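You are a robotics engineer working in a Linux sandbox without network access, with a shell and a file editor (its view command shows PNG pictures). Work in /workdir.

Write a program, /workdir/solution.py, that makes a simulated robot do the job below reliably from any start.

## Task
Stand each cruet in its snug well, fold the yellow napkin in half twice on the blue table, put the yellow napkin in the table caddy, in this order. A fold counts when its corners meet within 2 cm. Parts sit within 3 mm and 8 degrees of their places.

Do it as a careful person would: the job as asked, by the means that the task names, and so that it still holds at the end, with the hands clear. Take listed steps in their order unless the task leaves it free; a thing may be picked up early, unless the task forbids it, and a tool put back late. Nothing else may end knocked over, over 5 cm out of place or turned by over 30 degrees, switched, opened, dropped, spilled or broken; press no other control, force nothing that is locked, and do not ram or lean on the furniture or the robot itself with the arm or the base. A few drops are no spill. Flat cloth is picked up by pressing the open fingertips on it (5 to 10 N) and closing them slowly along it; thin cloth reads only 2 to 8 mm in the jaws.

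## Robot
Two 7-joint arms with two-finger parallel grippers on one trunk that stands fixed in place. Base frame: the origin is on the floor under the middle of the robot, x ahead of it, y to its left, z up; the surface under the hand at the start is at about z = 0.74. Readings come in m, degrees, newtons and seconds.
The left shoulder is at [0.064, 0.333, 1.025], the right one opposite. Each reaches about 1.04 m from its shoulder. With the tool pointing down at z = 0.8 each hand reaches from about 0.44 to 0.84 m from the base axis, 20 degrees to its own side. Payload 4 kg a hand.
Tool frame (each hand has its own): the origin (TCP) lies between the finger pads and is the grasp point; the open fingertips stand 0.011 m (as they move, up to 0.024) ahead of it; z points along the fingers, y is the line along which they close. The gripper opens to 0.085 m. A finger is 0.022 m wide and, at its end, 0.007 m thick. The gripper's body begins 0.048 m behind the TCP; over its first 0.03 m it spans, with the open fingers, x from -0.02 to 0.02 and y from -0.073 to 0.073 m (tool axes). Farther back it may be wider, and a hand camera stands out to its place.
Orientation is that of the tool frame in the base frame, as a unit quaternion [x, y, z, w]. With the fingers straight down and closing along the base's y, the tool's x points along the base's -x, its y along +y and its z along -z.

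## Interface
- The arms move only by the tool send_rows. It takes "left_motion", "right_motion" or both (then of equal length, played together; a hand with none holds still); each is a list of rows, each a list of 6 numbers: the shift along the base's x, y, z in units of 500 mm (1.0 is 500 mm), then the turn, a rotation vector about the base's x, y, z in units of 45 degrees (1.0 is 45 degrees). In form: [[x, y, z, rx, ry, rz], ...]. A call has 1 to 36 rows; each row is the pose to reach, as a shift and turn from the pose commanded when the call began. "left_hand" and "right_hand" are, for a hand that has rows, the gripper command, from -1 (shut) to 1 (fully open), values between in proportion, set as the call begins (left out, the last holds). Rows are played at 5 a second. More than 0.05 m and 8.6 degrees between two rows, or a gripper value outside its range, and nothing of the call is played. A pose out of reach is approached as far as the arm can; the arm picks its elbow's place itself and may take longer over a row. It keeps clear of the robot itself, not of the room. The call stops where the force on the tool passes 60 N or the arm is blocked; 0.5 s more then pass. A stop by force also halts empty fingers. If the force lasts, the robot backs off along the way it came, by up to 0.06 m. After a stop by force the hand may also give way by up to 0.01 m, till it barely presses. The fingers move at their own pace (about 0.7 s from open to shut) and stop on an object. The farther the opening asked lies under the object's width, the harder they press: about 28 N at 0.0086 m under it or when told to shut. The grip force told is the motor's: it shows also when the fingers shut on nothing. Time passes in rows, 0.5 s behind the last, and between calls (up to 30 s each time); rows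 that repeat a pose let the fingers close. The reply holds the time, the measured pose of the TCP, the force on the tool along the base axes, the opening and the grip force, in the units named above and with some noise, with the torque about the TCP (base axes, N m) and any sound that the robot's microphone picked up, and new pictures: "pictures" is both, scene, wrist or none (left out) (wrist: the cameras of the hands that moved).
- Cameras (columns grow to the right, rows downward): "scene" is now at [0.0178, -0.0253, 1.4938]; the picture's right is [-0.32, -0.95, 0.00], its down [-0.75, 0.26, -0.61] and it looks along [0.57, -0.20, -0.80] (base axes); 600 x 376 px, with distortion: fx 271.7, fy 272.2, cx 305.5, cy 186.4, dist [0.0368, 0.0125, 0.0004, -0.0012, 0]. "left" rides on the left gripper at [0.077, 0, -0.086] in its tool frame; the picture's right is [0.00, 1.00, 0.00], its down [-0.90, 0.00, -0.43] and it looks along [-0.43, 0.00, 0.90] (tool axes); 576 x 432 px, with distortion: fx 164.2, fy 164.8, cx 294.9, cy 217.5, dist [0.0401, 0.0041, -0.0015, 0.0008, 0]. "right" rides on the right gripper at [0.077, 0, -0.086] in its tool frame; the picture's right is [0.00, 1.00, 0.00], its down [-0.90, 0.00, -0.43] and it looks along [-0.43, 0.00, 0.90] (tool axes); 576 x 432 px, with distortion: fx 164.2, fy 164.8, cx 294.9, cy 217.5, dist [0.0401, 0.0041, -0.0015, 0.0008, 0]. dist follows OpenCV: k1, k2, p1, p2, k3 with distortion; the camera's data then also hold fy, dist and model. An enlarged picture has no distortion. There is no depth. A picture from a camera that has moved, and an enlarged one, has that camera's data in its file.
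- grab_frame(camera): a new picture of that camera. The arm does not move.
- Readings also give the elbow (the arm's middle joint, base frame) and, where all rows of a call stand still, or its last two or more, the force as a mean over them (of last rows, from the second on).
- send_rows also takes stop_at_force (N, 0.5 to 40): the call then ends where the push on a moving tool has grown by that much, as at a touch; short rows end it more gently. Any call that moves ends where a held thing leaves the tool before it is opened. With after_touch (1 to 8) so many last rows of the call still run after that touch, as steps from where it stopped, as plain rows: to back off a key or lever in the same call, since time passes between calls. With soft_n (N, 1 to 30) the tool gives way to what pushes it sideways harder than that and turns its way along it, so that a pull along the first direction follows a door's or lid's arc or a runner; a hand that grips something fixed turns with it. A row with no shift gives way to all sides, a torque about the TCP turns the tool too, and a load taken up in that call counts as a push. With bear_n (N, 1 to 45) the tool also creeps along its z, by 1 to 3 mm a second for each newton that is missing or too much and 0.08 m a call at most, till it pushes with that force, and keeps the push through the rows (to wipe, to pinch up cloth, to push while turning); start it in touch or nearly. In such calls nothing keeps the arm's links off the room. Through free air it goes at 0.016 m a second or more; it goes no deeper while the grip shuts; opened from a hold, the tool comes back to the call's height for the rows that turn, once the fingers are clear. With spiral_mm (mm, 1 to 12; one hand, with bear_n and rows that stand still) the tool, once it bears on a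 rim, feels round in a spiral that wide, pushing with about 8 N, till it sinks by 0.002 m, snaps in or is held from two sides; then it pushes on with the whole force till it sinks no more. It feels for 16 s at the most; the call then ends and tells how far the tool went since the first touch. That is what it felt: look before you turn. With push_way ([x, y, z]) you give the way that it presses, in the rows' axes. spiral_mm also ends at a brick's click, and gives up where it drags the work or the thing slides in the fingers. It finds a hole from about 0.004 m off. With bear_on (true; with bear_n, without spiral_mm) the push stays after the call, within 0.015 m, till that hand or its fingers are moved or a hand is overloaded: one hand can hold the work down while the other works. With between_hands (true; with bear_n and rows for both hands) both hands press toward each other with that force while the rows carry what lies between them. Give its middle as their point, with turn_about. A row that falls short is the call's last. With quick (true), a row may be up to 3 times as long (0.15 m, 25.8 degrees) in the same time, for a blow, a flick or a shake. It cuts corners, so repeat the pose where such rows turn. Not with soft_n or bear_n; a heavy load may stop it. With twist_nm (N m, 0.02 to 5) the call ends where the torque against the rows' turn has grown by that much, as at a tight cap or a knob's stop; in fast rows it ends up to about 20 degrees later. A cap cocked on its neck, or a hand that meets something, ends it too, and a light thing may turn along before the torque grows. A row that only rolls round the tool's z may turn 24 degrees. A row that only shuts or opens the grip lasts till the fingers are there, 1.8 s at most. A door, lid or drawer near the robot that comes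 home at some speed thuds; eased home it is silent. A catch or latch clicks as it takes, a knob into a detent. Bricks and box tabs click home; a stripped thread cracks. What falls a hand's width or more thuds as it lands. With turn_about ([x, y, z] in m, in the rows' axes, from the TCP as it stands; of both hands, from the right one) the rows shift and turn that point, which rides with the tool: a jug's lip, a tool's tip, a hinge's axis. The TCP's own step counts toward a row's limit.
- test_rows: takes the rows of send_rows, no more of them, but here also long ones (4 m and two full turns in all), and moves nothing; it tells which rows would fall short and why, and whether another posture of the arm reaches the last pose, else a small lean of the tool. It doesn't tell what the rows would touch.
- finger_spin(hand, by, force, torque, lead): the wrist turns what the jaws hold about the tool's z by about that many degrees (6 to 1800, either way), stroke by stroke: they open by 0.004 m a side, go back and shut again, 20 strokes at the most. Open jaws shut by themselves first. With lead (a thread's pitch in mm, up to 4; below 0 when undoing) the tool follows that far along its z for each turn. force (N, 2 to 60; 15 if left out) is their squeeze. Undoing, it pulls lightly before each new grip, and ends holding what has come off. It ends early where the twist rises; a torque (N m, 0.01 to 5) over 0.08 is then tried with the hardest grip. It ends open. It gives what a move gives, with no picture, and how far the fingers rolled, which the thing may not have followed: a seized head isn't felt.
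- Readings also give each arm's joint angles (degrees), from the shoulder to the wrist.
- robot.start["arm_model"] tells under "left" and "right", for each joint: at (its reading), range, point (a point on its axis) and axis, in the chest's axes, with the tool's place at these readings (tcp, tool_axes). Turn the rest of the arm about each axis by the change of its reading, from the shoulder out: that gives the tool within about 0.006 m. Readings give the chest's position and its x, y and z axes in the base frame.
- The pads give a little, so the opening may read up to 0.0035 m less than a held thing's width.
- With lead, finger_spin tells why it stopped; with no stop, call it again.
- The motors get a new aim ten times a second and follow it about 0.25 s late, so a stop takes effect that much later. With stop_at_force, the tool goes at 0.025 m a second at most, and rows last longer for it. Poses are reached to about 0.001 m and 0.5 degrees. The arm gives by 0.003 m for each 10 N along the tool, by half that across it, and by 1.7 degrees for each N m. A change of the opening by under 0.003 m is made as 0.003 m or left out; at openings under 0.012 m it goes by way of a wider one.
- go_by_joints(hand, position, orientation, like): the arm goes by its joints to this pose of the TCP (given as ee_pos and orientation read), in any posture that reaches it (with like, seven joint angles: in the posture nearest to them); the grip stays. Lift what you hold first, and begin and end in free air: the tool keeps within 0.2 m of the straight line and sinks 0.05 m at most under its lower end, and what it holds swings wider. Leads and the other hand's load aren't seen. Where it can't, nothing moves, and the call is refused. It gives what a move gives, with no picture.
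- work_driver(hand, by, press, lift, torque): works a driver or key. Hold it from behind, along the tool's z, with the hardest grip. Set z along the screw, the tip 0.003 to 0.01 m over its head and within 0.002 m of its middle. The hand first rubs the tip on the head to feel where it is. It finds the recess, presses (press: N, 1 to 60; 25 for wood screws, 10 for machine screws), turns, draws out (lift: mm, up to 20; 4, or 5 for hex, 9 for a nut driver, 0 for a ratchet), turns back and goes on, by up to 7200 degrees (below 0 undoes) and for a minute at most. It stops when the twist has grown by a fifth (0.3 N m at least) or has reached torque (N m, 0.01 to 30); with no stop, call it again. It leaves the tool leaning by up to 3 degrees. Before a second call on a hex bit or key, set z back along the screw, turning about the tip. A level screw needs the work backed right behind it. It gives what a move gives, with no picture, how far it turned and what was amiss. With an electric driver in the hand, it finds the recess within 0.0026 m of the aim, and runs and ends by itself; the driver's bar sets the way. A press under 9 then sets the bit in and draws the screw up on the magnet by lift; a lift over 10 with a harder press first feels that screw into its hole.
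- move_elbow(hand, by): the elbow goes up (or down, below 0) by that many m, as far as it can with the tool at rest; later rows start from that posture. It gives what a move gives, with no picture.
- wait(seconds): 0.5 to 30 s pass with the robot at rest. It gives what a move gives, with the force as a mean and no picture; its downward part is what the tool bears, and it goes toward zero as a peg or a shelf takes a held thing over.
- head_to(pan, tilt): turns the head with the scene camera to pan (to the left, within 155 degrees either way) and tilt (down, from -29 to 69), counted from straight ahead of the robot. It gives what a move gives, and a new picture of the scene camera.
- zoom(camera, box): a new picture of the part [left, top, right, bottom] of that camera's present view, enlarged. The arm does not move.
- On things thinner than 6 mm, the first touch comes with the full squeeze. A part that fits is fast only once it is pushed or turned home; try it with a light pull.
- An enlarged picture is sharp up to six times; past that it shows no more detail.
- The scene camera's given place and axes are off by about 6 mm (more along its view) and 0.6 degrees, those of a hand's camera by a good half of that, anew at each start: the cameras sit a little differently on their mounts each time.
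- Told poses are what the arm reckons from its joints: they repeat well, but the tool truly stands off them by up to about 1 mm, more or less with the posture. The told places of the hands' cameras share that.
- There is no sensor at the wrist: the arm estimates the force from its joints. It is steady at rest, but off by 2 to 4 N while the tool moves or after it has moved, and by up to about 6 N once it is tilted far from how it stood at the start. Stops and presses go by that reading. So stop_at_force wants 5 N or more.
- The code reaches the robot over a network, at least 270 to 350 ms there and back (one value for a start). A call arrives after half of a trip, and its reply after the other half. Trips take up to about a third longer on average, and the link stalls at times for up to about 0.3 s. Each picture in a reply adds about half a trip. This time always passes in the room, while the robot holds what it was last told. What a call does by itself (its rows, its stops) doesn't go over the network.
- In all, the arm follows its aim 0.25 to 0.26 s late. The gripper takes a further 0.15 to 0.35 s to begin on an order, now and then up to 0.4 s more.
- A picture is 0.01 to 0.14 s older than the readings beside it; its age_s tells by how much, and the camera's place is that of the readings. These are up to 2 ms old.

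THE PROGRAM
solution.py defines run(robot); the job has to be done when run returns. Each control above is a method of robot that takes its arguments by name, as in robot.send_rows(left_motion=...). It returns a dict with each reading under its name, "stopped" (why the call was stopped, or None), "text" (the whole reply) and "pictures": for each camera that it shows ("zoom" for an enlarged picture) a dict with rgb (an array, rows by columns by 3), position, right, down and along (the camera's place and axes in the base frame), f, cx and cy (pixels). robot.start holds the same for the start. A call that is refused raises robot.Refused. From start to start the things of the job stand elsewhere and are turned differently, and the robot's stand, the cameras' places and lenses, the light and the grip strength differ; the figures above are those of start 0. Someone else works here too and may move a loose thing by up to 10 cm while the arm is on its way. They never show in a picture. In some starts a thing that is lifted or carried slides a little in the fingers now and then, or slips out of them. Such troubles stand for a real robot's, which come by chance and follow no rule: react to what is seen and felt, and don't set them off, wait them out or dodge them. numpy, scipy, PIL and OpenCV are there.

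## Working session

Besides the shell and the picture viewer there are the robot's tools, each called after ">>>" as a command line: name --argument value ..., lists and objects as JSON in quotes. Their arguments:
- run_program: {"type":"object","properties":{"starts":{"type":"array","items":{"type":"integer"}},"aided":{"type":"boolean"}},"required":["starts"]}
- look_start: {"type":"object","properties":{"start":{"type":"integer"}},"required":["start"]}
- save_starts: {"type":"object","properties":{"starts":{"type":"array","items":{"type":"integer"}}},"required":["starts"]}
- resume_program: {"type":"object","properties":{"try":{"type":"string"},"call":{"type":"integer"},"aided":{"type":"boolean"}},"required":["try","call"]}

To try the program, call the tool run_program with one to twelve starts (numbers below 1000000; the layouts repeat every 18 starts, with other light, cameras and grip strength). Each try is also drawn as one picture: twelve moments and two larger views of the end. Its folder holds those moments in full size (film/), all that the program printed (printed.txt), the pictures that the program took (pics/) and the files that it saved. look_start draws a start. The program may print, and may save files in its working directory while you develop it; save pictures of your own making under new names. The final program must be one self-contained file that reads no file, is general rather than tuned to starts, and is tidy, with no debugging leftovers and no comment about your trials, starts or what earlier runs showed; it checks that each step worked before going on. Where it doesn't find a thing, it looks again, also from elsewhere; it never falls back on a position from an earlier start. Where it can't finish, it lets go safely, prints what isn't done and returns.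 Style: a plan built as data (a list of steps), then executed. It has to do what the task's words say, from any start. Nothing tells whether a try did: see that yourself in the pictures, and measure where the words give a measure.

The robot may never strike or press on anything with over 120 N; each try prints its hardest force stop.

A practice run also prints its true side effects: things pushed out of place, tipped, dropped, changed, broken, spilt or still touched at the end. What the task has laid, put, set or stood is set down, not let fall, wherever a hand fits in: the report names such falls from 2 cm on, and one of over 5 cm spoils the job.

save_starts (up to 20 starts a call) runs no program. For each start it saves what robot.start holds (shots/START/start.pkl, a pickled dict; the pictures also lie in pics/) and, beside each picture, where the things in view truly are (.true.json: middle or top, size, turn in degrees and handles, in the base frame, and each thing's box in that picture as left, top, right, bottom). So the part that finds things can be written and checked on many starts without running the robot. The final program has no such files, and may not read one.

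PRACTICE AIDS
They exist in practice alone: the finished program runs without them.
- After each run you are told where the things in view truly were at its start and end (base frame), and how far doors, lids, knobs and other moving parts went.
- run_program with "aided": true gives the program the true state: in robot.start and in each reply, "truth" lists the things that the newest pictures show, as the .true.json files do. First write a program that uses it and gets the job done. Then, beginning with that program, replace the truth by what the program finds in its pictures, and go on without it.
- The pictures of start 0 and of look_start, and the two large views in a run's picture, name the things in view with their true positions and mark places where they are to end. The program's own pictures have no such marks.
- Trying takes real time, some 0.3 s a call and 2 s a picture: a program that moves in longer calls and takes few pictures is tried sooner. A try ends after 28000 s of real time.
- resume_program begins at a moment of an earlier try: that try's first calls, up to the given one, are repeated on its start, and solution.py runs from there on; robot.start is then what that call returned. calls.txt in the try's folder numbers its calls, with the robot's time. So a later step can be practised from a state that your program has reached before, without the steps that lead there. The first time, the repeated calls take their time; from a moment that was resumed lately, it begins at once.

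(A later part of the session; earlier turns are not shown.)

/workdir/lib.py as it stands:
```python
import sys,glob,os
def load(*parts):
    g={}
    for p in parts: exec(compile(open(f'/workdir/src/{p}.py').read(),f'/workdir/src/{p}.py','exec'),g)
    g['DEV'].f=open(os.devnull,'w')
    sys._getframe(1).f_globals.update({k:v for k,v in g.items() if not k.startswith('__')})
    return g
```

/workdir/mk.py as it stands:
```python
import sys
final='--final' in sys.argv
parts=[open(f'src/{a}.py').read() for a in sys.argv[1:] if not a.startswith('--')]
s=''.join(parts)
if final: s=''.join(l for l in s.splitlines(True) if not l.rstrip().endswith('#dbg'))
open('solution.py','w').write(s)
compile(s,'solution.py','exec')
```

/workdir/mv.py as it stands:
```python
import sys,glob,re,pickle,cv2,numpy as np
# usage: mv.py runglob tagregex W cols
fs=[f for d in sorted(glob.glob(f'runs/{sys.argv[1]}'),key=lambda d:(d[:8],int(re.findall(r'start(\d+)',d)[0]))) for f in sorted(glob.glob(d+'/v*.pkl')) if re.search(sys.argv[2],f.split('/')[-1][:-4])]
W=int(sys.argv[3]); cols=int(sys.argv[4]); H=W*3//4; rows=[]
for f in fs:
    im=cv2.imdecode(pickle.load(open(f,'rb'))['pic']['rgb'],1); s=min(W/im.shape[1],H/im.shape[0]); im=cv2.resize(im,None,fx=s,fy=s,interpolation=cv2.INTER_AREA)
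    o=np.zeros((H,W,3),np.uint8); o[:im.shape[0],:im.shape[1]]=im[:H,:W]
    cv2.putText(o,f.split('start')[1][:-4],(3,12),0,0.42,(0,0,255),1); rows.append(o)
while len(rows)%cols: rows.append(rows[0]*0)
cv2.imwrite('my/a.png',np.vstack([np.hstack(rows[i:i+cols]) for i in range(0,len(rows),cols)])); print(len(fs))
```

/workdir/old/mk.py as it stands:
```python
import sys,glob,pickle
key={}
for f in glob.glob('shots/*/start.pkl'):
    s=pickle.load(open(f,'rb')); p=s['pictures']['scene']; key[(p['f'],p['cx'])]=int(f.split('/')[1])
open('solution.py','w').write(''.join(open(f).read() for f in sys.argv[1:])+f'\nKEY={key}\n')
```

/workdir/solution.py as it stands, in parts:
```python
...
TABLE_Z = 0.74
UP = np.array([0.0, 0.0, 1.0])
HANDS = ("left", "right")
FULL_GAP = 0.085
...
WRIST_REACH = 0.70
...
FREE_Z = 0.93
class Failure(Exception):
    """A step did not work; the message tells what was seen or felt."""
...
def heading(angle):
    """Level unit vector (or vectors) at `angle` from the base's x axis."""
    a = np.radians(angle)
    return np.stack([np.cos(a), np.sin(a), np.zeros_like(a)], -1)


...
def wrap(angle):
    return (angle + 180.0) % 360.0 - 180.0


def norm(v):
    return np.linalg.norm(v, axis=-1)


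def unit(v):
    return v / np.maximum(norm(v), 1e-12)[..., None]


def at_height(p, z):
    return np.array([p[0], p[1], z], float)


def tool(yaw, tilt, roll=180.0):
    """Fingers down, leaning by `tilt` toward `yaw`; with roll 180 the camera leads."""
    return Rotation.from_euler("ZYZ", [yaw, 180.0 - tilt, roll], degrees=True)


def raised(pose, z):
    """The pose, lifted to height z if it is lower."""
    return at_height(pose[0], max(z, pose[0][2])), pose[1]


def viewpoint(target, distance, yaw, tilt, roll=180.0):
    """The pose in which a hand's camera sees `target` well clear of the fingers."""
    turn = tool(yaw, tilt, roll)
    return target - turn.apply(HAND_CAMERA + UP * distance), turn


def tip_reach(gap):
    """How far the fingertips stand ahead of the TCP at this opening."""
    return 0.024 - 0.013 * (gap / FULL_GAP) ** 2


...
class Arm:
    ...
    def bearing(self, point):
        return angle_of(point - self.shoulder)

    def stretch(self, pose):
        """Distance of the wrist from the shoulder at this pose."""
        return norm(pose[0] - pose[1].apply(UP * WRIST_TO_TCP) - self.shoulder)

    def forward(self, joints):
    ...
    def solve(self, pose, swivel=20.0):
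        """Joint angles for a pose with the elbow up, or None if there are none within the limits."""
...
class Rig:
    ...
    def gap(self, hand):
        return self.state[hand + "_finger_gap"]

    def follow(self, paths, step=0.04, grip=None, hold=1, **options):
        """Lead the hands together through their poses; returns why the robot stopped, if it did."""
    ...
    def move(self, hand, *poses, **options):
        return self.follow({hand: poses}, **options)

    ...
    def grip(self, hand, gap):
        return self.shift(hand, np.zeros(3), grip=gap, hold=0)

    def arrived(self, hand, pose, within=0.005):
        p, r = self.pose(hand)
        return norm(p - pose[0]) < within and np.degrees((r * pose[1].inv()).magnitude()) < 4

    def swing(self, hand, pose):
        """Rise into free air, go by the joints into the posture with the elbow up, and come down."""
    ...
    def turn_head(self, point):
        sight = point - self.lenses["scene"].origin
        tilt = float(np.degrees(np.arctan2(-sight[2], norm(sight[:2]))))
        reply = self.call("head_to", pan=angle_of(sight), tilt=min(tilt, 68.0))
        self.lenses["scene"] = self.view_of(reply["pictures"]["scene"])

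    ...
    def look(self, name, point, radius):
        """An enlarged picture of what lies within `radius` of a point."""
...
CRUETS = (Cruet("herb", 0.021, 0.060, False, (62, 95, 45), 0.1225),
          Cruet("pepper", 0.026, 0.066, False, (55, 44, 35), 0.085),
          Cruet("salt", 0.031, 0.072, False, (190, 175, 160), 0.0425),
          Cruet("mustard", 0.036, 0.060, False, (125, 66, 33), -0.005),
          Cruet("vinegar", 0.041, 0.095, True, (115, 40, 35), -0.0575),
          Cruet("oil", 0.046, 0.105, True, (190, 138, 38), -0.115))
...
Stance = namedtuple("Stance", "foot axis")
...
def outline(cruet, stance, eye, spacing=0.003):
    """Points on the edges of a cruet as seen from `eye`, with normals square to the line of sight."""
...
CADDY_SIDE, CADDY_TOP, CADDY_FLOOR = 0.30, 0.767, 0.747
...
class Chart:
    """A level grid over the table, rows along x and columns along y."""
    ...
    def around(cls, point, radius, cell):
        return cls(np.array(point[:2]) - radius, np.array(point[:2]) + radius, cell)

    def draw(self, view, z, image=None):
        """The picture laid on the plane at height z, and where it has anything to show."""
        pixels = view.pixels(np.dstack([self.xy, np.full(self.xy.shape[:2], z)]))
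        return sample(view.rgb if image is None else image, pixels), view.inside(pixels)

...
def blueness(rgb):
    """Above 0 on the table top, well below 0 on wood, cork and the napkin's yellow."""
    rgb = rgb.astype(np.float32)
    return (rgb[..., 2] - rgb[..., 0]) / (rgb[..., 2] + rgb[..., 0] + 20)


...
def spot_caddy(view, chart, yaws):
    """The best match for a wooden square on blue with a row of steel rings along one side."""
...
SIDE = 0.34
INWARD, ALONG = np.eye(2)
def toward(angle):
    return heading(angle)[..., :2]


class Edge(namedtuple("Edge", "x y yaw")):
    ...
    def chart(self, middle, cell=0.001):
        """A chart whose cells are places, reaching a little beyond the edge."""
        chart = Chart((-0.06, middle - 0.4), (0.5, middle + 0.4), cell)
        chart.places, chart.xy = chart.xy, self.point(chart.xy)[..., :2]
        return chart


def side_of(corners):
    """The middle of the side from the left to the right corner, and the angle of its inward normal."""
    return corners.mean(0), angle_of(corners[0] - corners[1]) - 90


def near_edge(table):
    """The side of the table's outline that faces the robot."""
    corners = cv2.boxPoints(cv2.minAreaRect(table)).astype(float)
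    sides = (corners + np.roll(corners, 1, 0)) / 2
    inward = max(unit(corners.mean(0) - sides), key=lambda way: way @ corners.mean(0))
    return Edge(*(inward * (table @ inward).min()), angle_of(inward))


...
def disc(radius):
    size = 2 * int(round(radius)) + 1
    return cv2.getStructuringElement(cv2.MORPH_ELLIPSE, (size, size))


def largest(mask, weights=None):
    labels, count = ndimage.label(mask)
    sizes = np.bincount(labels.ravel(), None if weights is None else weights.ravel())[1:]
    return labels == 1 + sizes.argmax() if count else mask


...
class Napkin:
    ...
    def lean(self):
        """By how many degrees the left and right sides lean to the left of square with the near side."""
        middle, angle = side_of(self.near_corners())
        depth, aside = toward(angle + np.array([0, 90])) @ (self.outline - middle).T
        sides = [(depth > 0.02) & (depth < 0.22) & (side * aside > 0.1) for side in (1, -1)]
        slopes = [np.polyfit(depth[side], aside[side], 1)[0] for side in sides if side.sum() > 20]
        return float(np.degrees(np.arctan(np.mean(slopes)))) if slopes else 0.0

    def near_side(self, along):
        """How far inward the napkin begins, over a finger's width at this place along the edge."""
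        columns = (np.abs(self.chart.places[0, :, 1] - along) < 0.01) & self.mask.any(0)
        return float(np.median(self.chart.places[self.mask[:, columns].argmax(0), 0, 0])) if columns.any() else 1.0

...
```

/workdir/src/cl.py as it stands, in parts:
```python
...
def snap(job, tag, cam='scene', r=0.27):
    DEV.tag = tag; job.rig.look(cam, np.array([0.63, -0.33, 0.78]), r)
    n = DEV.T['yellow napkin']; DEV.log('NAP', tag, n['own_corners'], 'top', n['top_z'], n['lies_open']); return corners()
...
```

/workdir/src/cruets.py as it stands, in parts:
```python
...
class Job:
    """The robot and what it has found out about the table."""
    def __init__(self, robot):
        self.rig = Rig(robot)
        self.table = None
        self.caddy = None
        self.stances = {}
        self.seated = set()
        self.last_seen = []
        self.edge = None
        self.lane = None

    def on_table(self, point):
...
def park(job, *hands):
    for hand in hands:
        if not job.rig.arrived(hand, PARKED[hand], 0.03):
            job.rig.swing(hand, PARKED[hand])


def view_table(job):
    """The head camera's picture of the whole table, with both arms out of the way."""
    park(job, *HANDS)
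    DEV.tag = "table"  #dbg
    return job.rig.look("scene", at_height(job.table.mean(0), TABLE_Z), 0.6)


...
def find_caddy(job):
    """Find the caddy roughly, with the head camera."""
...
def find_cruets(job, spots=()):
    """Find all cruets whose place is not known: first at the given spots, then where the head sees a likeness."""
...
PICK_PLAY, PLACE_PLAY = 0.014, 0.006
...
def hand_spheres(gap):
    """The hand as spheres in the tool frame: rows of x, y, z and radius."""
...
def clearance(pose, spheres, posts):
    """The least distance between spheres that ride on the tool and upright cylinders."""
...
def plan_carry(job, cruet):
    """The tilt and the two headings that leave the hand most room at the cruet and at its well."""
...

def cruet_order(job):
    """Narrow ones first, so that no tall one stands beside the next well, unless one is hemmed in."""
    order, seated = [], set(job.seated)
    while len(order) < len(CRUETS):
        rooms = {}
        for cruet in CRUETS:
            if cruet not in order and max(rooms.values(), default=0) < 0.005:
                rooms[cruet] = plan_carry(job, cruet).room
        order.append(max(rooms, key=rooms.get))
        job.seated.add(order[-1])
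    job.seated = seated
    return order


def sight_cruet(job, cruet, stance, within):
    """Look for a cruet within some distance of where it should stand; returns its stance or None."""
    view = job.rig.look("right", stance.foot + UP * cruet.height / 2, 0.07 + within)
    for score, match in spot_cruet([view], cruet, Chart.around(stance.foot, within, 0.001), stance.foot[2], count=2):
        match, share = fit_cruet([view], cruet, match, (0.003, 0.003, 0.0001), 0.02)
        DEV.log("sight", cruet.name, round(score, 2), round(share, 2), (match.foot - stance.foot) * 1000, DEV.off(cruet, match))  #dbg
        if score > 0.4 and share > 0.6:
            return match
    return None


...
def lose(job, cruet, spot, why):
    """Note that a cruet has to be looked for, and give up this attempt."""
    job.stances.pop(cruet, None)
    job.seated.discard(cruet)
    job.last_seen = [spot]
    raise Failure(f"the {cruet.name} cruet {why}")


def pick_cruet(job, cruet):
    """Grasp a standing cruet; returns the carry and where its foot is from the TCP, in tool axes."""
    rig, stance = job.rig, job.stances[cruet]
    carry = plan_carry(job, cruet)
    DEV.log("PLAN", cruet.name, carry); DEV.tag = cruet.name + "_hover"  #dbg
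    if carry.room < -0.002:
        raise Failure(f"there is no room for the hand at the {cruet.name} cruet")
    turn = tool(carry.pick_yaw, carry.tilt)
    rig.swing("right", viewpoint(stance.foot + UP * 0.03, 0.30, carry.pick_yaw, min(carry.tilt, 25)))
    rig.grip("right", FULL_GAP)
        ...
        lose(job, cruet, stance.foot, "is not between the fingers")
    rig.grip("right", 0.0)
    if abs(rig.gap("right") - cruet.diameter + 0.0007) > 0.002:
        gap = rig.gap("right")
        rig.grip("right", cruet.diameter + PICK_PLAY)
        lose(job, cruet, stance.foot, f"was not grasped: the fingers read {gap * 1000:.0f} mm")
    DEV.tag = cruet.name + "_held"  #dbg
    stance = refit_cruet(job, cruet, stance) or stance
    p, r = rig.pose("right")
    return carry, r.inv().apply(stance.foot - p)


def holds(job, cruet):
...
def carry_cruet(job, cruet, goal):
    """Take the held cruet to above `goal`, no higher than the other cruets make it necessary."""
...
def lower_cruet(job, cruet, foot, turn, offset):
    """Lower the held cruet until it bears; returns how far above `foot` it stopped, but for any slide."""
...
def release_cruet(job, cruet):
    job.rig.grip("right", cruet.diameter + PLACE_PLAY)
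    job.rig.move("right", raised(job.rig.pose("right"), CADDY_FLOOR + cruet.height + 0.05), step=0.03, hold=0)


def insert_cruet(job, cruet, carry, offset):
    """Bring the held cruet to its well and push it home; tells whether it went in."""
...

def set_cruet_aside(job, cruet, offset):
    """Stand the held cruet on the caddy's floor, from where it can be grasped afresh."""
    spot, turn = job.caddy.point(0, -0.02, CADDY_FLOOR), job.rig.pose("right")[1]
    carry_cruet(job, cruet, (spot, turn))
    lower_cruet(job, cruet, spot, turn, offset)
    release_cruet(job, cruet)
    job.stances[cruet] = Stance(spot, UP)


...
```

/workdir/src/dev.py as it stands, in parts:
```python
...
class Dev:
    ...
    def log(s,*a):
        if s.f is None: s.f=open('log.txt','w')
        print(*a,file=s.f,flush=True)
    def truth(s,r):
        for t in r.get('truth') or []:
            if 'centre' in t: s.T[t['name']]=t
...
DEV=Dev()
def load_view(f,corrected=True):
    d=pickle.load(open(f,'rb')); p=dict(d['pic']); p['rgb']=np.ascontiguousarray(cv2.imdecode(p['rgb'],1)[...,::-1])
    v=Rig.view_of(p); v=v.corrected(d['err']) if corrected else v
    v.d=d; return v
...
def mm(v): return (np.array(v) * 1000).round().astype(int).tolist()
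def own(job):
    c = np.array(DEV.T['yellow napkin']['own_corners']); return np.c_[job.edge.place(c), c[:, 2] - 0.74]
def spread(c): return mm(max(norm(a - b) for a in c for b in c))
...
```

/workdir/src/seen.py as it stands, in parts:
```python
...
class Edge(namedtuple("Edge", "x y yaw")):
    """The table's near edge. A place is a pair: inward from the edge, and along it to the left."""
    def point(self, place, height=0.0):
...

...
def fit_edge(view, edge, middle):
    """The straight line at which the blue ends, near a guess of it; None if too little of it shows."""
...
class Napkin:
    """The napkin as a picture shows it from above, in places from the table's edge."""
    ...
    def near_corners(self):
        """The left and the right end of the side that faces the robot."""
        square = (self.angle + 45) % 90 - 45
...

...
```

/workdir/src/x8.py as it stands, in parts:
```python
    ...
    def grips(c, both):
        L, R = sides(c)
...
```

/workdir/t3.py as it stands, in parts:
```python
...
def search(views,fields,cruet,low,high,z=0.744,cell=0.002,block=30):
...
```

View /workdir/my/a.png

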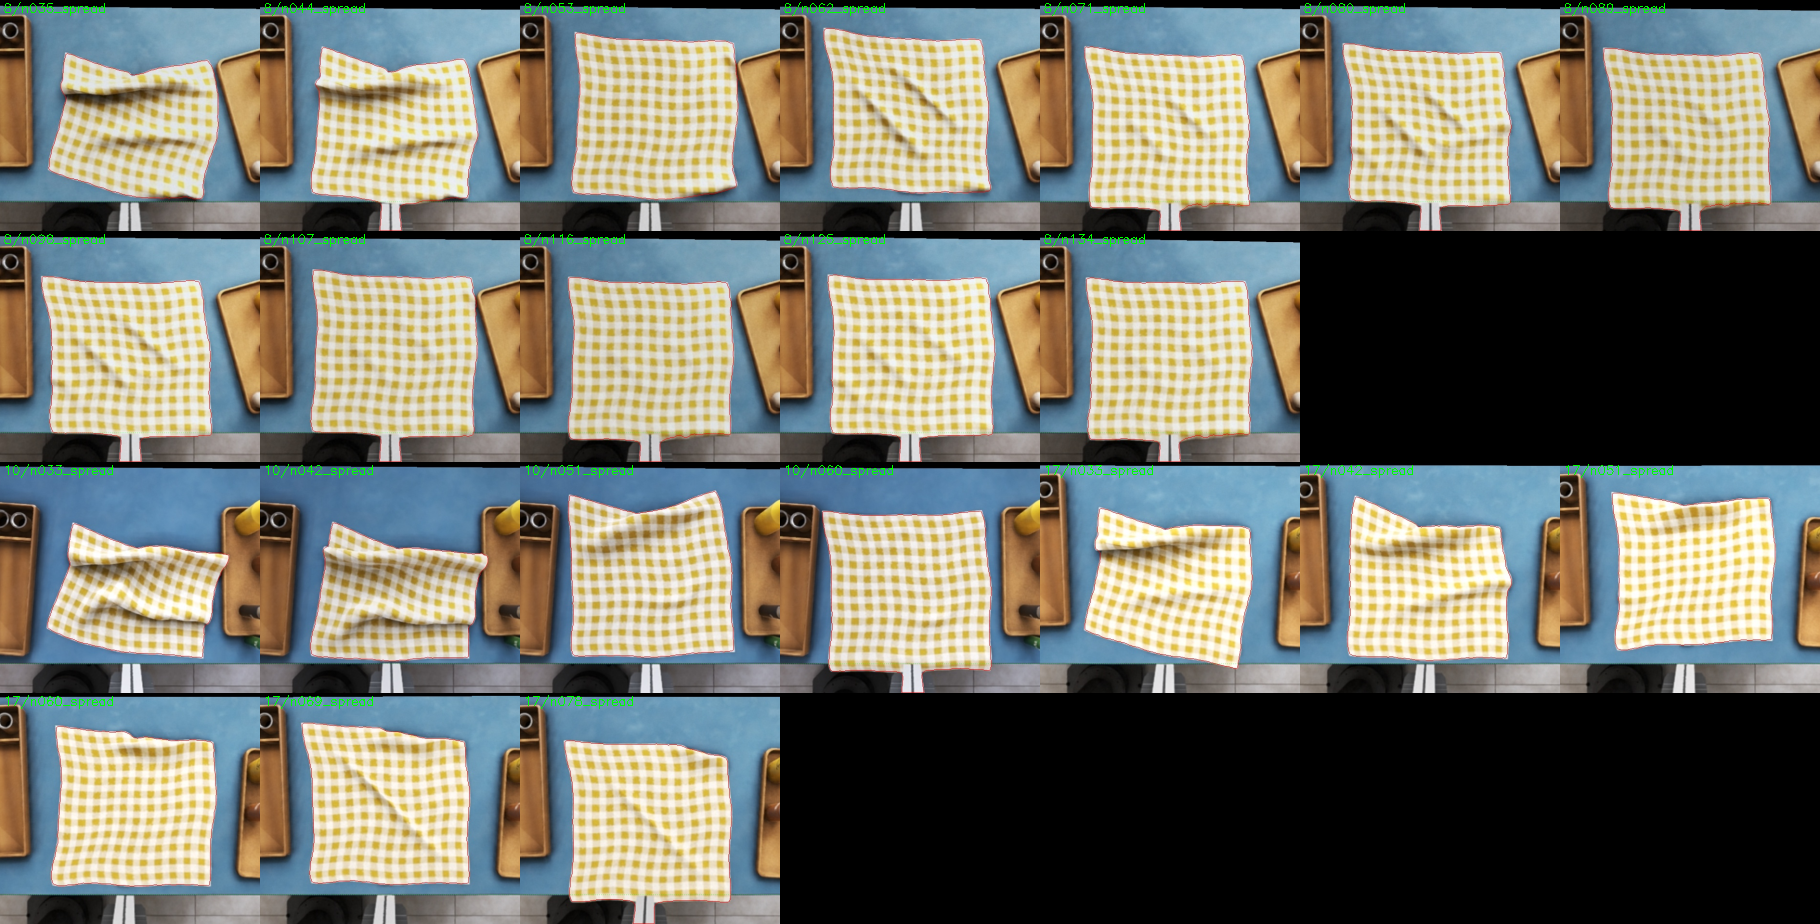

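```bash
cd /workdir; cat > t13.py <<'E'
from lib import *
load('core','dev','sight','seen')
import re
for d in sorted(glob.glob('runs/028_start*')):
    L=open(d+'/log.txt').read()
    lane=float(re.search(r'R lane Edge.*\) (\S+) (\S+) (\S+)',L).group(3)); ex=float(re.search(r'R lane Edge\(x=np.float64\(([\d.]+)',L).group(1)); ex=0.438 if ex>0.41 else 0.388
    out=[]
    for f in sorted(glob.glob(d+'/v*H*.pkl')):
        if f.endswith(('hang.pkl','laid.pkl')): continue
        v=load_view(f); T={t['name']:t for t in v.d['truth']}; c=np.array(T['yellow napkin']['own_corners'])
        e=fit_edge(v,Edge(ex+0.002,0,0),lane)
        if e is None: out.append('none'); continue
        first=not re.search('HH',f)
        n=Napkin(v,e,lane,depth=0.11 if first else 0.13); nc=n.near_corners()
        i=[1,2] if 'f1' in f and first else [0,3] if 'f1' in f else [2,3] if first else [0,1]
        out.append(f"{mm(e.point((0,lane))[0]-ex)},{e.yaw:.1f} dx{mm(nc[:,0]-(c[i,0]-ex-0.002))}")
    print(d[14:],*out,sep=' | ')
E
python t13.py | head -20; python mv.py '028_start11' 'H(H)?$' 640 2
```

```text
0 | 6,-0.6 dx[-2, -3] | 6,-0.6 dx[-1, 11] | 6,-0.5 dx[-1, -5] | 6,-0.6 dx[-1, 0]
1 | 2,0.0 dx[-4, -1] | 2,0.0 dx[-2, 3] | 2,0.0 dx[-2, 4] | 2,0.0 dx[0, -1]
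10 | -4,-0.5 dx[-5, -2] | -4,-0.5 dx[-1, 0] | -4,-0.5 dx[-2, 1] | -4,-0.5 dx[-1, -1]
11 | 17,0.3 dx[-3, -4] | 17,0.3 dx[-2, 6] | 17,0.3 dx[0, 0] | 17,0.3 dx[-2, 2]
15 | 2,0.0 dx[-4, 0] | 2,0.1 dx[-2, 4] | 2,0.1 dx[4, -6] | 2,0.2 dx[-1, -11]
17 | 11,-0.0 dx[-4, -4] | 11,-0.0 dx[-1, 4] | 11,-0.0 dx[0, 7] | 11,-0.0 dx[0, 13]
2 | -5,-0.3 dx[-2, -2] | -5,-0.4 dx[1, 3] | -4,-0.3 dx[0, -4] | -5,-0.3 dx[-3, 7]
3 | 13,0.1 dx[-4, 0] | 13,0.1 dx[-2, 5] | 13,0.1 dx[0, -1] | 13,0.1 dx[-1, 2]
4 | -5,-1.2 dx[-4, 0] | -5,-1.2 dx[-1, 1] | -5,-1.2 dx[-3, 4] | -4,-1.2 dx[-3, -1]
5 | 4,-0.8 dx[-4, -3] | 4,-0.8 dx[-1, 5] | 4,-0.8 dx[0, 4] | 4,-0.8 dx[-3, 8]
6 | -14,-0.5 dx[-1, 1] | -14,-0.5 dx[-1, 1] | -13,-0.5 dx[-2, 4] | -13,-0.4 dx[-2, -4]
8
4
```

View /workdir/my/a.png

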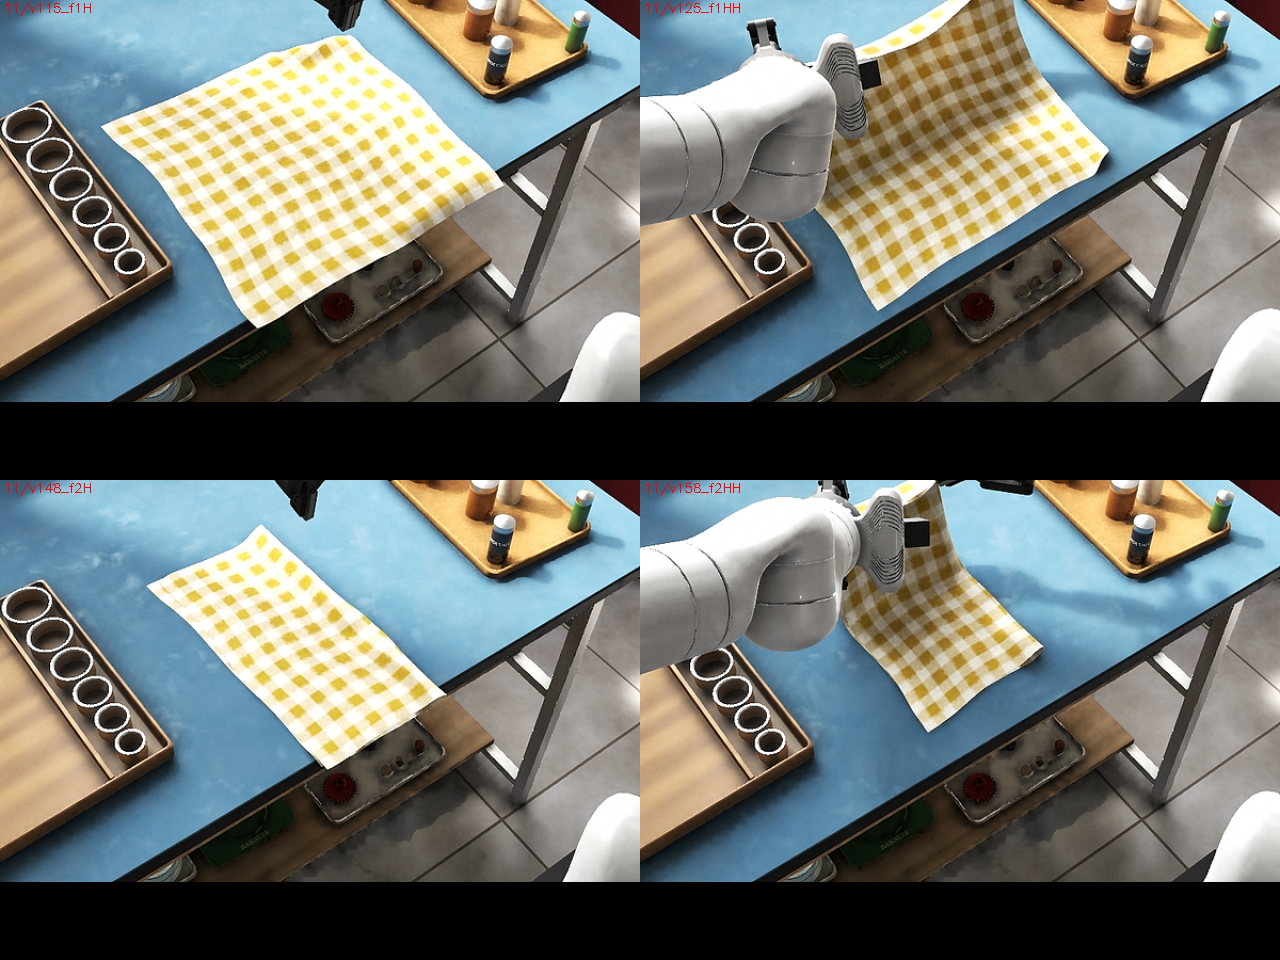

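```bash
cd /workdir; cp src/cloth.py src/cloth_v1.py; cat > src/cloth.py <<'E'


# ---------------------------------------------------------------- sliding the napkin on the table

OVERHANG = 0.017
BEST_LEAN = -4.5
PRESS = dict(bear_n=6, push_way=[0, 0, -1])


def view_from_above(job, middle):
    park(job, "left")
    target = job.edge.point((0.21, middle))
    job.rig.swing("right", viewpoint(target, 0.38, job.edge.yaw, 11))
    return job.rig.look("right", target, 0.27)


def view_napkin(job):
    """The napkin in its lane, as the right hand's camera sees it from above."""
    view = view_from_above(job, job.lane)
    job.edge = fit_edge(view, job.edge, job.lane) or job.edge
    return Napkin(view, job.edge, job.lane)


def find_napkin(job):
    """Find the table's edge, the napkin, and the lane between the other things in which to fold it."""
    job.edge = job.edge or near_edge(job.table)
    DEV.tag = "find"  #dbg
    job.lane = Napkin(view_table(job), job.edge, job.edge.place(job.table.mean(0))[1]).middle[1]
    right, left = view_napkin(job).room()
    job.lane = float(np.clip((right + left) / 2, left - SIDE / 2 - 0.035, left - SIDE / 2 - 0.012))
    DEV.log("R lane", job.edge, right, left, job.lane)  #dbg
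    job.rig.turn_head(job.edge.point((0.15, job.lane)))


def lead(job, *stages, **options):
    """Lead the hands through stages, each a pose for every hand, and check that they got there."""
    rig = job.rig
    stopped = rig.follow({hand: [stage[hand] for stage in stages] for hand in stages[0]}, **options)
    if not stopped and 0.003 < max(norm(rig.pose(hand)[0] - p) for hand, (p, _) in stages[-1].items()) < 0.015:
        stopped = rig.follow({hand: [pose] for hand, pose in stages[-1].items()}, **options)
    for hand, pose in stages[-1].items():
        if not rig.arrived(hand, pose, 0.008):
            raise Failure(f"the {hand} hand did not get to its place: {stopped or 'out of reach'}")


def stay(job, hands, **options):
    return job.rig.follow({hand: [job.rig.pose(hand)] for hand in hands}, **options)


def shifted(poses, by):
    return {hand: (p + by, r) for hand, (p, r) in poses.items()}


def rise(job, hands):
    job.rig.follow({hand: [raised(job.rig.pose(hand), FREE_Z)] for hand in hands}, hold=0)


def hover(job, poses):
    """Bring these hands over their poses, and the other one out of the way."""
    park(job, *(hand for hand in HANDS if hand not in poses))
    for hand in HANDS[::-1]:
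        if hand in poses and not job.rig.swing(hand, raised(poses[hand], FREE_Z)):
            raise Failure(f"the {hand} hand does not get over the napkin")


def pressing(point, yaw, tilt=0, gap=0.0):
    """The pose in which the fingertips just touch `point` from above."""
    turn = tool(yaw, tilt)
    return point + UP * 0.011 * np.sin(np.radians(tilt)) - turn.apply(UP * tip_reach(gap)), turn


def press_and_lead(job, stages, gap):
    """Press the fingertips on the napkin in the first stage, and slide it through the others."""
    rig, start = job.rig, stages[0]
    hover(job, start)
    lead(job, shifted(start, UP * 0.03), start, grip=gap, hold=2)
    stay(job, start, **PRESS)
    sunk = {hand: UP * (rig.pose(hand)[0] - start[hand][0])[2] for hand in start}
    rig.follow({hand: [(stage[hand][0] + sunk[hand], stage[hand][1]) for stage in stages[1:]] for hand in start},
               step=0.011, hold=0, **PRESS)
    rise(job, start)


def fingertip_poses(job, hand, points, gap=0.0):
    """Poses for pressing on these points in turn, as upright as the reach allows and clear of the cruets."""
    arm, spheres, posts, options = job.rig.arms[hand], hand_spheres(gap), job.posts(), []
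    for turn in (0, 15, -15, 30, -30, 45, -45):
        yaw = arm.bearing(points[0]) + turn
        for tilt in range(0, 56, 2):
            poses = [pressing(point, yaw, tilt, gap) for point in points]
            if all(arm.stretch(raised(pose, z)) < WRIST_REACH - 0.01 for pose in poses for z in (TABLE_Z, FREE_Z)):
                room = min(clearance(pose, spheres, posts) for pose in poses)
                options.append((min(room, 0.015) - abs(turn) * 1e-5, room, poses))
                break
    _, room, poses = max(options, key=lambda option: option[0], default=(0, -1.0, None))
    DEV.log("R tips", hand, round(room, 3))  #dbg
    if room < 0:
        raise Failure(f"the {hand} hand has no free way to the napkin")
    return poses


def drag(job, ways):
    """Drag points of the napkin with shut fingertips; `ways` gives each hand its two places."""
    poses = {hand: fingertip_poses(job, hand, job.edge.point(places, 0.004)) for hand, places in ways.items()}
    press_and_lead(job, [dict(zip(poses, stage)) for stage in zip(*poses.values())], 0.0)


def slide(job, way, height=0.004):
    """Shift and turn the whole napkin under the right hand's open fingertips, through (place, angle)."""
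    press_and_lead(job, [{"right": pressing(job.edge.point(place, height), job.edge.yaw + angle, gap=FULL_GAP)}
                         for place, angle in way], FULL_GAP)


def stretch_diagonal(job, napkin):
    """Hold the near left corner and draw the far right one away, which opens the folds and undoes a shear."""
    corners = napkin.near_corners()
    angle = side_of(corners)[1]
    inward, right = toward(angle), toward(angle - 90)
    held = corners[0] + 0.025 * (inward + right)
    far = napkin.outline[(napkin.outline @ (inward + right)).argmax()] - 0.02 * inward - 0.035 * right
    length = max(0.393, norm(far - held) + 0.008 + 0.003 * min(napkin.lean() - BEST_LEAN, 5))
    DEV.log("R stretch", DEV.mm(held), DEV.mm(far), DEV.mm([norm(far - held), length]))  #dbg
    drag(job, {"left": [held, held], "right": [far, held + length * toward(angle - 44)]})


def spread_napkin(job):
    """Draw the napkin out square, with its near side straight and a little over the table's edge.

    What hangs over the edge droops and looks too short, so the last pull is measured on the table.
    """
    pulled, stretches = False, 0
    for _ in range(12):
        DEV.tag = "spread"  #dbg
        napkin = view_napkin(job)
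        corners = napkin.near_corners()
        nearest, farthest = corners[:, 0].min(), corners[:, 0].max()
        DEV.log("R spread", round(napkin.lean(), 1), DEV.corners(job, corners))  #dbg
        staged = farthest < 0.05 and farthest - nearest < 0.03 and abs(corners[:, 1].mean() - job.lane) < 0.025
        if pulled and -0.026 < nearest < -0.009 and farthest < 0:
            return napkin
        if staged and (not stretches or napkin.lean() > BEST_LEAN + 2 and stretches < 3):
            stretch_diagonal(job, napkin)
            pulled, stretches = False, stretches + 1
        elif corners[0][0] > 0.11:
            along = corners[0][1] - 0.07
            drag(job, {"right": [(napkin.near_side(along) + 0.014, along), (0.055, job.lane + SIDE / 2 - 0.07)]})
        else:
            pulled = staged and nearest > -0.008
            across, span = unit(corners[0] - corners[1]), min(norm(corners[0] - corners[1]) + 0.004, SIDE)
            inward, goal = np.array([across[1], -across[0]]), 0.04 + (-OVERHANG if pulled else 0.015)
            drag(job, {hand: [corner + 0.04 * inward - side * 0.025 * across, (goal, job.lane + side * (span / 2 - 0.025))]
                       for hand, corner, side in zip(HANDS, corners, (1, -1))})
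    raise Failure("the napkin's near side does not come to lie along the table's edge")


def turn_strip(job):
    """Turn the once folded napkin clockwise until one of its ends faces the robot."""
    DEV.tag = "turn"  #dbg
    napkin = view_napkin(job)
    if abs(np.sin(np.radians(napkin.angle))) < 0.3:
        return
    angle, way = (napkin.angle - 20) % 180 - 70, []
    for share in np.linspace(0, 1, 7):
        turned = np.radians(90 * share)
        clear = 0.01 + SIDE / 2 * np.sin(turned) + SIDE / 4 * np.cos(turned) if share else 0
        place = (max(napkin.middle[0], clear), napkin.middle[1] + (job.lane - napkin.middle[1]) * share)
        way.append((place, angle + (-90 - angle) * share))
    slide(job, way)


def bring_to_edge(job, overhang, press_at, height):
    """Slide the folded napkin until its near side lies square to the table's edge and hangs over it."""
    pulled = False
    for _ in range(6):
        DEV.tag = "edge"  #dbg
        napkin = view_napkin(job)
        corners = napkin.near_corners()
        ends = np.array([(napkin.near_side(along), along) for along in corners[:, 1] + [-0.02, 0.02]])
        DEV.log("R edge", DEV.mm(ends), DEV.corners(job, corners))  #dbg
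        if pulled and np.abs(ends[:, 0] + min(overhang, 0.02)).max() < 0.008:
            return napkin
        pulled = ends[:, 0].min() > -0.008
        middle, angle = side_of(ends)
        goal = (press_at + (-overhang if pulled else 0.02), job.lane)
        slide(job, [(middle + toward(angle) * press_at, angle), (goal, 0)], height)
    raise Failure("the napkin does not come to lie at the table's edge")


# ---------------------------------------------------------------- holding and folding the napkin

LANDING = 0.035
Fold = namedtuple("Fold", "yaws width allowance largest")
FIRST_FOLD = Fold(yaws=(-20, 32), width=SIDE - 0.002, allowance=(-0.006, 0.003), largest=(0.378, 0.19))
SECOND_FOLD = Fold(yaws=(-35, 45), width=0.0, allowance=(0.0, 0.0), largest=(0.205, 0.195))


def facing(tip, yaw, pitch=35):
    """The pose in which the shut fingers end at `tip`, one above the other."""
    turn = tool(yaw, 90 - pitch, 270)
    return tip - turn.apply(UP * tip_reach(0)), turn


class Hold:
    """Hands that hold one side of the napkin, and move as one with that side.

    A stage tells where the middle of that side is: its place, its height, and how it is turned and tipped forward.
    """

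    def __init__(self, job, poses, corners, height, length):
        self.job, self.length = job, length
        middle, angle = side_of(corners)
        start, back = job.edge.point(middle, height), Rotation.from_euler("z", -job.edge.yaw - angle, degrees=True)
        self.grips = {hand: (back.apply(p - start), back * r) for hand, (p, r) in poses.items()}

    def widen(self, by):
        self.grips = {hand: (p + heading(90) * np.sign(p[1]) * by / 2, r) for hand, (p, r) in self.grips.items()}

    def at(self, place, height, angle=0, dip=0):
        turn = Rotation.from_euler("ZY", [self.job.edge.yaw + angle, dip], degrees=True)
        return {hand: (self.job.edge.point(place, height) + turn.apply(p), turn * r) for hand, (p, r) in self.grips.items()}

    def laying(self, end, angle, floor=0.0, dip=0):
        """Stages that lay the hanging napkin down flat, pointing along `angle`, with the held side at `end`."""
        way = ((self.length - 0.045, self.length + 0.14, 30), (self.length - 0.045, self.length + 0.02, 30),
               (self.length - 0.045, self.length - 0.007, 30), (self.length - 0.08, self.length - 0.037, 25),
               (0.025, 0.06, 20), (0.0, 0.02, 20))
        return [self.at(end + toward(angle) * ahead, floor + height, angle, tip + dip) for ahead, height, tip in way]

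    def firm(self):
        return [self.job.rig.gap(hand) > 0.0007 for hand in self.grips]

    def lead(self, *stages, **options):
        lead(self.job, *stages, **options)
        DEV.log("R hold", [self.job.rig.gap(hand) for hand in self.grips])  #dbg
        if not all(self.firm()):
            raise Failure("the napkin slipped out of the fingers")

    def release(self, gap=0.016, back=0.035, lift=0.006):
        rig, paths = self.job.rig, {}
        stay(self.job, self.grips, grip=gap)
        self.job.hold = None
        for hand in self.grips:
            p, r = rig.pose(hand)
            paths[hand] = [(p - unit(at_height(r.apply(UP), 0)) * back + UP * lift, r)]
        rig.follow(paths, step=0.01, hold=0)
        rise(self.job, self.grips)

    def lay_back(self):
        """Lay the napkin down in its lane as it lay before, and let go."""
        rig = self.job.rig
        if any(self.firm()):
            stages = self.laying(np.array([0.04, self.job.lane]), 0)
            rig.follow({hand: [raised(rig.pose(hand), stages[0][hand][0][2])] + [stage[hand] for stage in stages]
                        for hand in self.grips}, step=0.02, hold=2)
        self.release(0.022)


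def view_lane(job):
    DEV.tag += "H"  #dbg
    return job.rig.look("scene", job.edge.point((0.15, job.lane)), 0.3)


def align_head(job, napkin):
    """The table's edge as the head camera sees it, shifted so that its places agree with the hand camera's."""
    view = view_lane(job)
    edge = fit_edge(view, job.edge, job.lane) or job.edge
    along = (Napkin(view, edge, job.lane, depth=0.11).near_corners() - napkin.near_corners())[0, 1]
    job.head_edge = Edge(*edge.point((0, along))[:2], edge.yaw)


def has_moved(job, napkin):
    """Whether the head camera now sees the table's blue where the napkin lay."""
    rgb, seen = job.head_edge.chart(job.lane).draw(view_lane(job), TABLE_Z)
    inner = cv2.erode(napkin.mask.astype(np.uint8), disc(0.014 / napkin.chart.cell)) > 0
    DEV.log("R bare", (inner & seen & (blueness(rgb) > 0.15)).sum())  #dbg
    return (inner & seen & (blueness(rgb) > 0.15)).sum() * napkin.chart.cell ** 2 > 0.001


def take_overhang(job, napkin, grips):
    """Take the overhanging side by its faces; `grips` gives each hand its place along the edge and its yaw."""
    rig, edge, height, poses, before = job.rig, job.edge, 0.009, {}, {}
    for hand, (along, yaw) in grips.items():
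        tip = edge.point((0.002 - 0.011 * abs(np.sin(np.radians(yaw))), along), height)
        poses[hand] = facing(tip, edge.yaw + yaw)
        before[hand] = facing(tip - heading(edge.yaw + yaw) * 0.04, edge.yaw + yaw)
    align_head(job, napkin)
    hover(job, before)
    lead(job, before, grip=0.07, step=0.035)
    if has_moved(job, napkin):
        raise Failure("the napkin no longer lies where it lay")
    corners = napkin.near_corners()
    corners[:, 0] = np.minimum(corners[:, 0], 0.003 - OVERHANG)
    job.hold = Hold(job, poses, corners, height, SIDE if napkin.length > 0.75 * SIDE else SIDE / 2)
    lead(job, poses, step=0.012, hold=2, stop_at_force=10)
    stay(job, poses, grip=0.025, hold=0)
    stay(job, poses, grip=0.0, hold=0)
    DEV.log("R taken", [rig.gap(hand) for hand in poses], DEV.corners(job, napkin.near_corners()))  #dbg
    if not all(job.hold.firm()):
        job.hold.release(0.07, lift=0.0)
        raise Failure("the napkin's side was not caught")
    job.hold.lead(job.hold.at(corners.mean(0), 0.05), step=0.02, hold=0)
    return job.hold


def fold_over(job, napkin, fold):
    """Hang the napkin up by its near side, draw its far side onto the table, and lay the near side on it."""
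    corners, lane = napkin.near_corners(), job.lane
    width = norm(corners[0] - corners[1])
    hold = take_overhang(job, napkin, {hand: (corner[1] - side * 0.0225, yaw)
                                       for hand, corner, side, yaw in zip(HANDS, corners, (1, -1), fold.yaws)})
    wider = np.clip(fold.width - width, 0, 0.02)
    hold.widen(wider)
    hold.lead(hold.at((0.02, lane), 0.2, dip=15), hold.at((0.02, lane), 0.37, dip=25), hold.at((-0.06, lane), 0.37, dip=25),
              step=0.025, hold=2)
    DEV.snap(job, "hang")  #dbg
    hold.lead(hold.at((-0.05, lane), 0.14, dip=25), hold.at((LANDING + 0.2, lane), 0.14), step=0.02, hold=2)
    lower = Napkin(view_lane(job), job.head_edge, lane, depth=0.13).near_corners()
    DEV.log("R lower", DEV.corners(job, lower))  #dbg
    if abs(norm(lower[0] - lower[1]) - width - wider) > 0.04 or np.ptp(lower[:, 0]) > 0.045:
        raise Failure("the napkin's far side has not come to lie straight")
    goal = np.array([lower[:, 0].mean(), lower[0, 1] - (width + wider) / 2]) + fold.allowance
    hold.lead(*(hold.at(goal + INWARD * ahead, height) for ahead, height in ((0.15, 0.15), (0.04, 0.06), (0, 0.024), (0, 0.014))),
              step=0.013, hold=2)
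    DEV.snap(job, "laid")  #dbg
    hold.release()


def fold_once(job):
    napkin = spread_napkin(job)
    DEV.tag = "f1"  #dbg
    fold_over(job, napkin, FIRST_FOLD)


def fold_again(job):
    napkin = bring_to_edge(job, 0.02, 0.12, 0.004)
    DEV.tag = "f2"  #dbg
    fold_over(job, napkin, SECOND_FOLD)


def check_fold(job, fold):
    """A fold whose corners do not meet shows as an outline that is too large."""
    DEV.tag = "done"  #dbg
    napkin = view_napkin(job)
    DEV.folded(job, napkin)  #dbg
    if napkin.length > fold.largest[0] or napkin.width > fold.largest[1]:
        raise Failure(f"the folded napkin measures {napkin.length * 1000:.0f} by {napkin.width * 1000:.0f} mm")


# ---------------------------------------------------------------- putting the napkin in the caddy

BAY_ACROSS, BAY_SIZE = -0.034, np.array([0.286, 0.22])


def bay(job):
    """The place of the middle of the caddy's open compartment."""
    return job.edge.place(job.caddy.point(0, BAY_ACROSS, 0))


def update_caddy(job, view):
    """Find the caddy in a hand camera's picture; returns how far it is from where it was thought to be."""
    caddy, score = spot_caddy(view, Chart.around(job.caddy, 0.32, 0.002), job.caddy.yaw + np.arange(-21, 22, 1.5))
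    DEV.log("R caddy", np.array(caddy) - job.caddy, round(score, 2))  #dbg
    if score < 0.5:
        raise Failure("the caddy is not in sight")
    moved, job.caddy = norm(np.array(caddy[:2]) - job.caddy[:2]), caddy
    return moved


def plan_laying(job, hold):
    """The stages that lay the napkin in the caddy from the side that leaves the hand most room."""
    arm, spheres, posts, options = job.rig.arms["left"], hand_spheres(0.022), job.posts(), []
    for angle in wrap(job.caddy.yaw - job.edge.yaw + np.arange(0, 360, 90)):
        for dip in (0, 12, 24):
            stages = hold.laying(bay(job) - toward(angle) * 0.075, angle, CADDY_FLOOR - TABLE_Z, dip)
            poses = [stage["left"] for stage in stages]
            poses.append((poses[-1][0] - heading(job.edge.yaw + angle) * 0.025 + UP * 0.02, poses[-1][1]))
            if all(0.3 < arm.stretch(pose) < WRIST_REACH for pose in poses) and all(arm.solve(poses[i]) is not None for i in (0, -1)):
                room = min(clearance(pose, spheres, posts) for pose in poses)
                options.append((min(room, 0.015) - 3e-5 * abs(angle) - 1e-4 * dip, room, stages))
                DEV.log("R option", round(angle), dip, round(room, 3))  #dbg
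    _, room, stages = max(options, key=lambda option: option[0], default=(0, -1.0, None))
    if room < 0.002:
        raise Failure("the hand has no free way into the caddy")
    return stages


def put_in_caddy(job):
    find_caddy(job)
    job.lane = min(job.lane + 0.08, view_napkin(job).room()[1] - SIDE / 4 - 0.03)
    napkin = bring_to_edge(job, 0.026, 0.075, 0.01)
    DEV.tag = "f3"  #dbg
    middle = napkin.near_corners().mean(0)
    hold = take_overhang(job, napkin, {"left": (middle[1], -18)})
    hold.lead(hold.at(middle + INWARD * 0.08, 0.16, dip=15), hold.at(middle + INWARD * 0.1, hold.length + 0.15, dip=30), step=0.015)
    for _ in range(4):
        stages = plan_laying(job, hold)
        hold.lead(stages[0], step=0.025, hold=3)
        DEV.tag = "over"  #dbg
        if update_caddy(job, job.rig.look("left", at_height(job.caddy, CADDY_TOP), 0.3)) > 0.03:
            continue
        stages = plan_laying(job, hold)
        hold.lead(*stages[:2], step=0.02, hold=2)
        if update_caddy(job, job.rig.look("left", at_height(job.caddy, CADDY_TOP), 0.3)) < 0.012:
            hold.lead(*stages[2:], step=0.012, hold=2)
            DEV.snap(job, "laid")  #dbg
            hold.release(0.022, 0.025, 0.02)
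            return
        hold.lead(stages[0], step=0.025)
    raise Failure("the caddy does not stay in its place")


def check_caddy(job):
    """See that the napkin lies within the caddy's open compartment, and slide it in if it rests on the rim."""
    for _ in range(3):
        DEV.tag = "incaddy"  #dbg
        view = view_from_above(job, bay(job)[1])
        update_caddy(job, view)
        napkin = Napkin(view, job.edge, bay(job)[1], 0.018)
        axes = toward(job.caddy.yaw - job.edge.yaw + np.array([0, 90]))
        low, high = np.percentile((napkin.outline - bay(job)) @ axes.T, (2, 98), 0)
        DEV.folded(job, napkin); DEV.log("R bay", DEV.mm(low), DEV.mm(high))  #dbg
        if np.all(np.maximum(-low, high) < BAY_SIZE / 2 + 0.004):
            return
        if norm(napkin.middle - bay(job)) > 0.09 or napkin.length > 0.23:
            break
        points = job.edge.point([napkin.middle, napkin.middle - (low + high) / 2 @ axes], 0.018)
        press_and_lead(job, [{"left": pose} for pose in fingertip_poses(job, "left", points)], 0.0)
    raise Failure("the napkin does not lie within the caddy")
E
cat > src/main.py <<'E'


# ---------------------------------------------------------------- the plan

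Step = namedtuple("Step", "goal action arguments attempts")


def build_plan():
    return [
        Step("find the blue table", find_table, (), 2),
        Step("find the caddy and its wells", measure_wells, (), 3),
        Step("find the cruets", find_cruets, (), 2),
        *(Step(f"stand cruet {number} of {len(CRUETS)} in its well", stand_next_cruet, (), 6)
          for number in range(1, len(CRUETS) + 1)),
        Step("find the napkin", find_napkin, (), 3),
        Step("fold the napkin in half", fold_once, (), 4),
        Step("check the first fold", check_fold, (FIRST_FOLD,), 2),
        Step("turn the folded napkin", turn_strip, (), 3),
        Step("fold the napkin in half again", fold_again, (), 4),
        Step("check the second fold", check_fold, (SECOND_FOLD,), 2),
        Step("put the napkin in the caddy", put_in_caddy, (), 4),
        Step("check the napkin in the caddy", check_caddy, (), 2),
        Step("take the hands away", park, HANDS, 2),
    ]


def let_go(job):
    """Set down whatever the hands hold, and lift them clear of the table."""
    if job.hold is not None:
        job.hold.lay_back()
    if job.held is not None:
        set_cruet_aside(job)
    rise(job, HANDS)


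def perform(job, step):
    """Try a step until it works or its attempts are used up; tells whether it worked."""
    troubles = (Failure, job.rig.robot.Refused)
    for _ in range(step.attempts):
        try:
            step.action(job, *step.arguments)
            return True
        except troubles as trouble:
            print(f"{step.goal}: {trouble}")
            DEV.log("R FAIL", step.goal, trouble)  #dbg
        try:
            let_go(job)
        except troubles as trouble:
            print(f"while letting go: {trouble}")
    return False


def run(robot):
    job, plan = Job(robot), build_plan()
    DEV.truth(robot.start)  #dbg
    for index, step in enumerate(plan):
        if not perform(job, step):
            print("Not done: " + "; ".join(left.goal for left in plan[index:]))
            return
    print("Done: the cruets stand in their wells and the folded napkin lies in the caddy.")
E
cat >> src/dev.py <<'E'
def _folded(job, n):
    t = ''
    if 'yellow napkin' in DEV.T:
        c = own(job); t = f"c1-c0 {mm(c[1] - c[0])} c2-c3 {mm(c[2] - c[3])}" + (f" c3-c0 {mm(c[3] - c[0])} spread {spread(c)}" if n.length < 0.26 else '')
    print('fold', mm([n.length, n.width]), t); DEV.log('R fold', mm([n.length, n.width]), t)
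DEV.folded = _folded
E
python - <<'E'
s=open('/workdir/src/cruets.py').read()
s=s.replace("""        self.edge = None
        self.lane = None
""","""        self.held = None
        self.edge = None
        self.head_edge = None
        self.lane = None
        self.hold = None
""")
a=s.index('def cruet_order'); b=s.index('def sight_cruet')
s=s[:a]+'''def next_cruet(job):
    """Narrow ones first, so that no tall one stands beside the next well, unless one is hemmed in."""
    rooms = {}
    for cruet in CRUETS:
        if cruet not in job.seated and max(rooms.values(), default=0) < 0.005:
            rooms[cruet] = plan_carry(job, cruet).room
    return max(rooms, key=rooms.get)


'''+s[b:]
s=s.replace("""    job.seated.discard(cruet)
    job.last_seen = [spot]
""","""    job.held, job.last_seen = None, [spot]
""")
s=s.replace("""    p, r = rig.pose("right")
    return carry, r.inv().apply(stance.foot - p)
""","""    p, r = rig.pose("right")
    job.held = cruet, r.inv().apply(stance.foot - p)
    return carry
""")
s=s.replace('"""Grasp a standing cruet; returns the carry and where its foot is from the TCP, in tool axes."""','"""Grasp a standing cruet, and note where its foot is from the TCP, in tool axes."""')
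s=s.replace("""    job.rig.grip("right", cruet.diameter + PLACE_PLAY)
    job.rig.move""","""    job.rig.grip("right", cruet.diameter + PLACE_PLAY)
    job.held = None
    job.rig.move""")
a=s.index('def set_cruet_aside')
s=s[:a]+'''def set_cruet_aside(job):
    """Stand the held cruet on the caddy's floor, from where it can be grasped afresh."""
    cruet, offset = job.held
    spot, turn = job.caddy.point(0, -0.02, CADDY_FLOOR), job.rig.pose("right")[1]
    carry_cruet(job, cruet, (spot, turn))
    lower_cruet(job, cruet, spot, turn, offset)
    release_cruet(job, cruet)
    job.stances[cruet] = Stance(spot, UP)
    find_caddy(job)


def stand_next_cruet(job):
    rig = job.rig
    find_cruets(job, job.last_seen)
    cruet = next_cruet(job)
    carry = pick_cruet(job, cruet)
    if not insert_cruet(job, cruet, carry, job.held[1]):
        raise Failure(f"the {cruet.name} cruet did not go into its well")
    p, r = rig.pose("right")
    stance = Stance(at_height(p + r.apply(job.held[1]), CADDY_FLOOR), UP)
    release_cruet(job, cruet)
    rig.move("right", raised(viewpoint(stance.foot + UP * 0.04, 0.22, carry.place_yaw, 32), 0.90), grip=FULL_GAP)
    DEV.tag = cruet.name + "_stood"  #dbg
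    if sight_cruet(job, cruet, stance, 0.005) is None:
        lose(job, cruet, stance.foot, "is not seen in its well")
    job.seated.add(cruet)
'''
open('/workdir/src/cruets.py','w').write(s)
E
python mk.py core dev sight seen cruets cloth main; python -m pyflakes solution.py 2>&1 | head
```

```text
python3.13: No module named pyflakes
```

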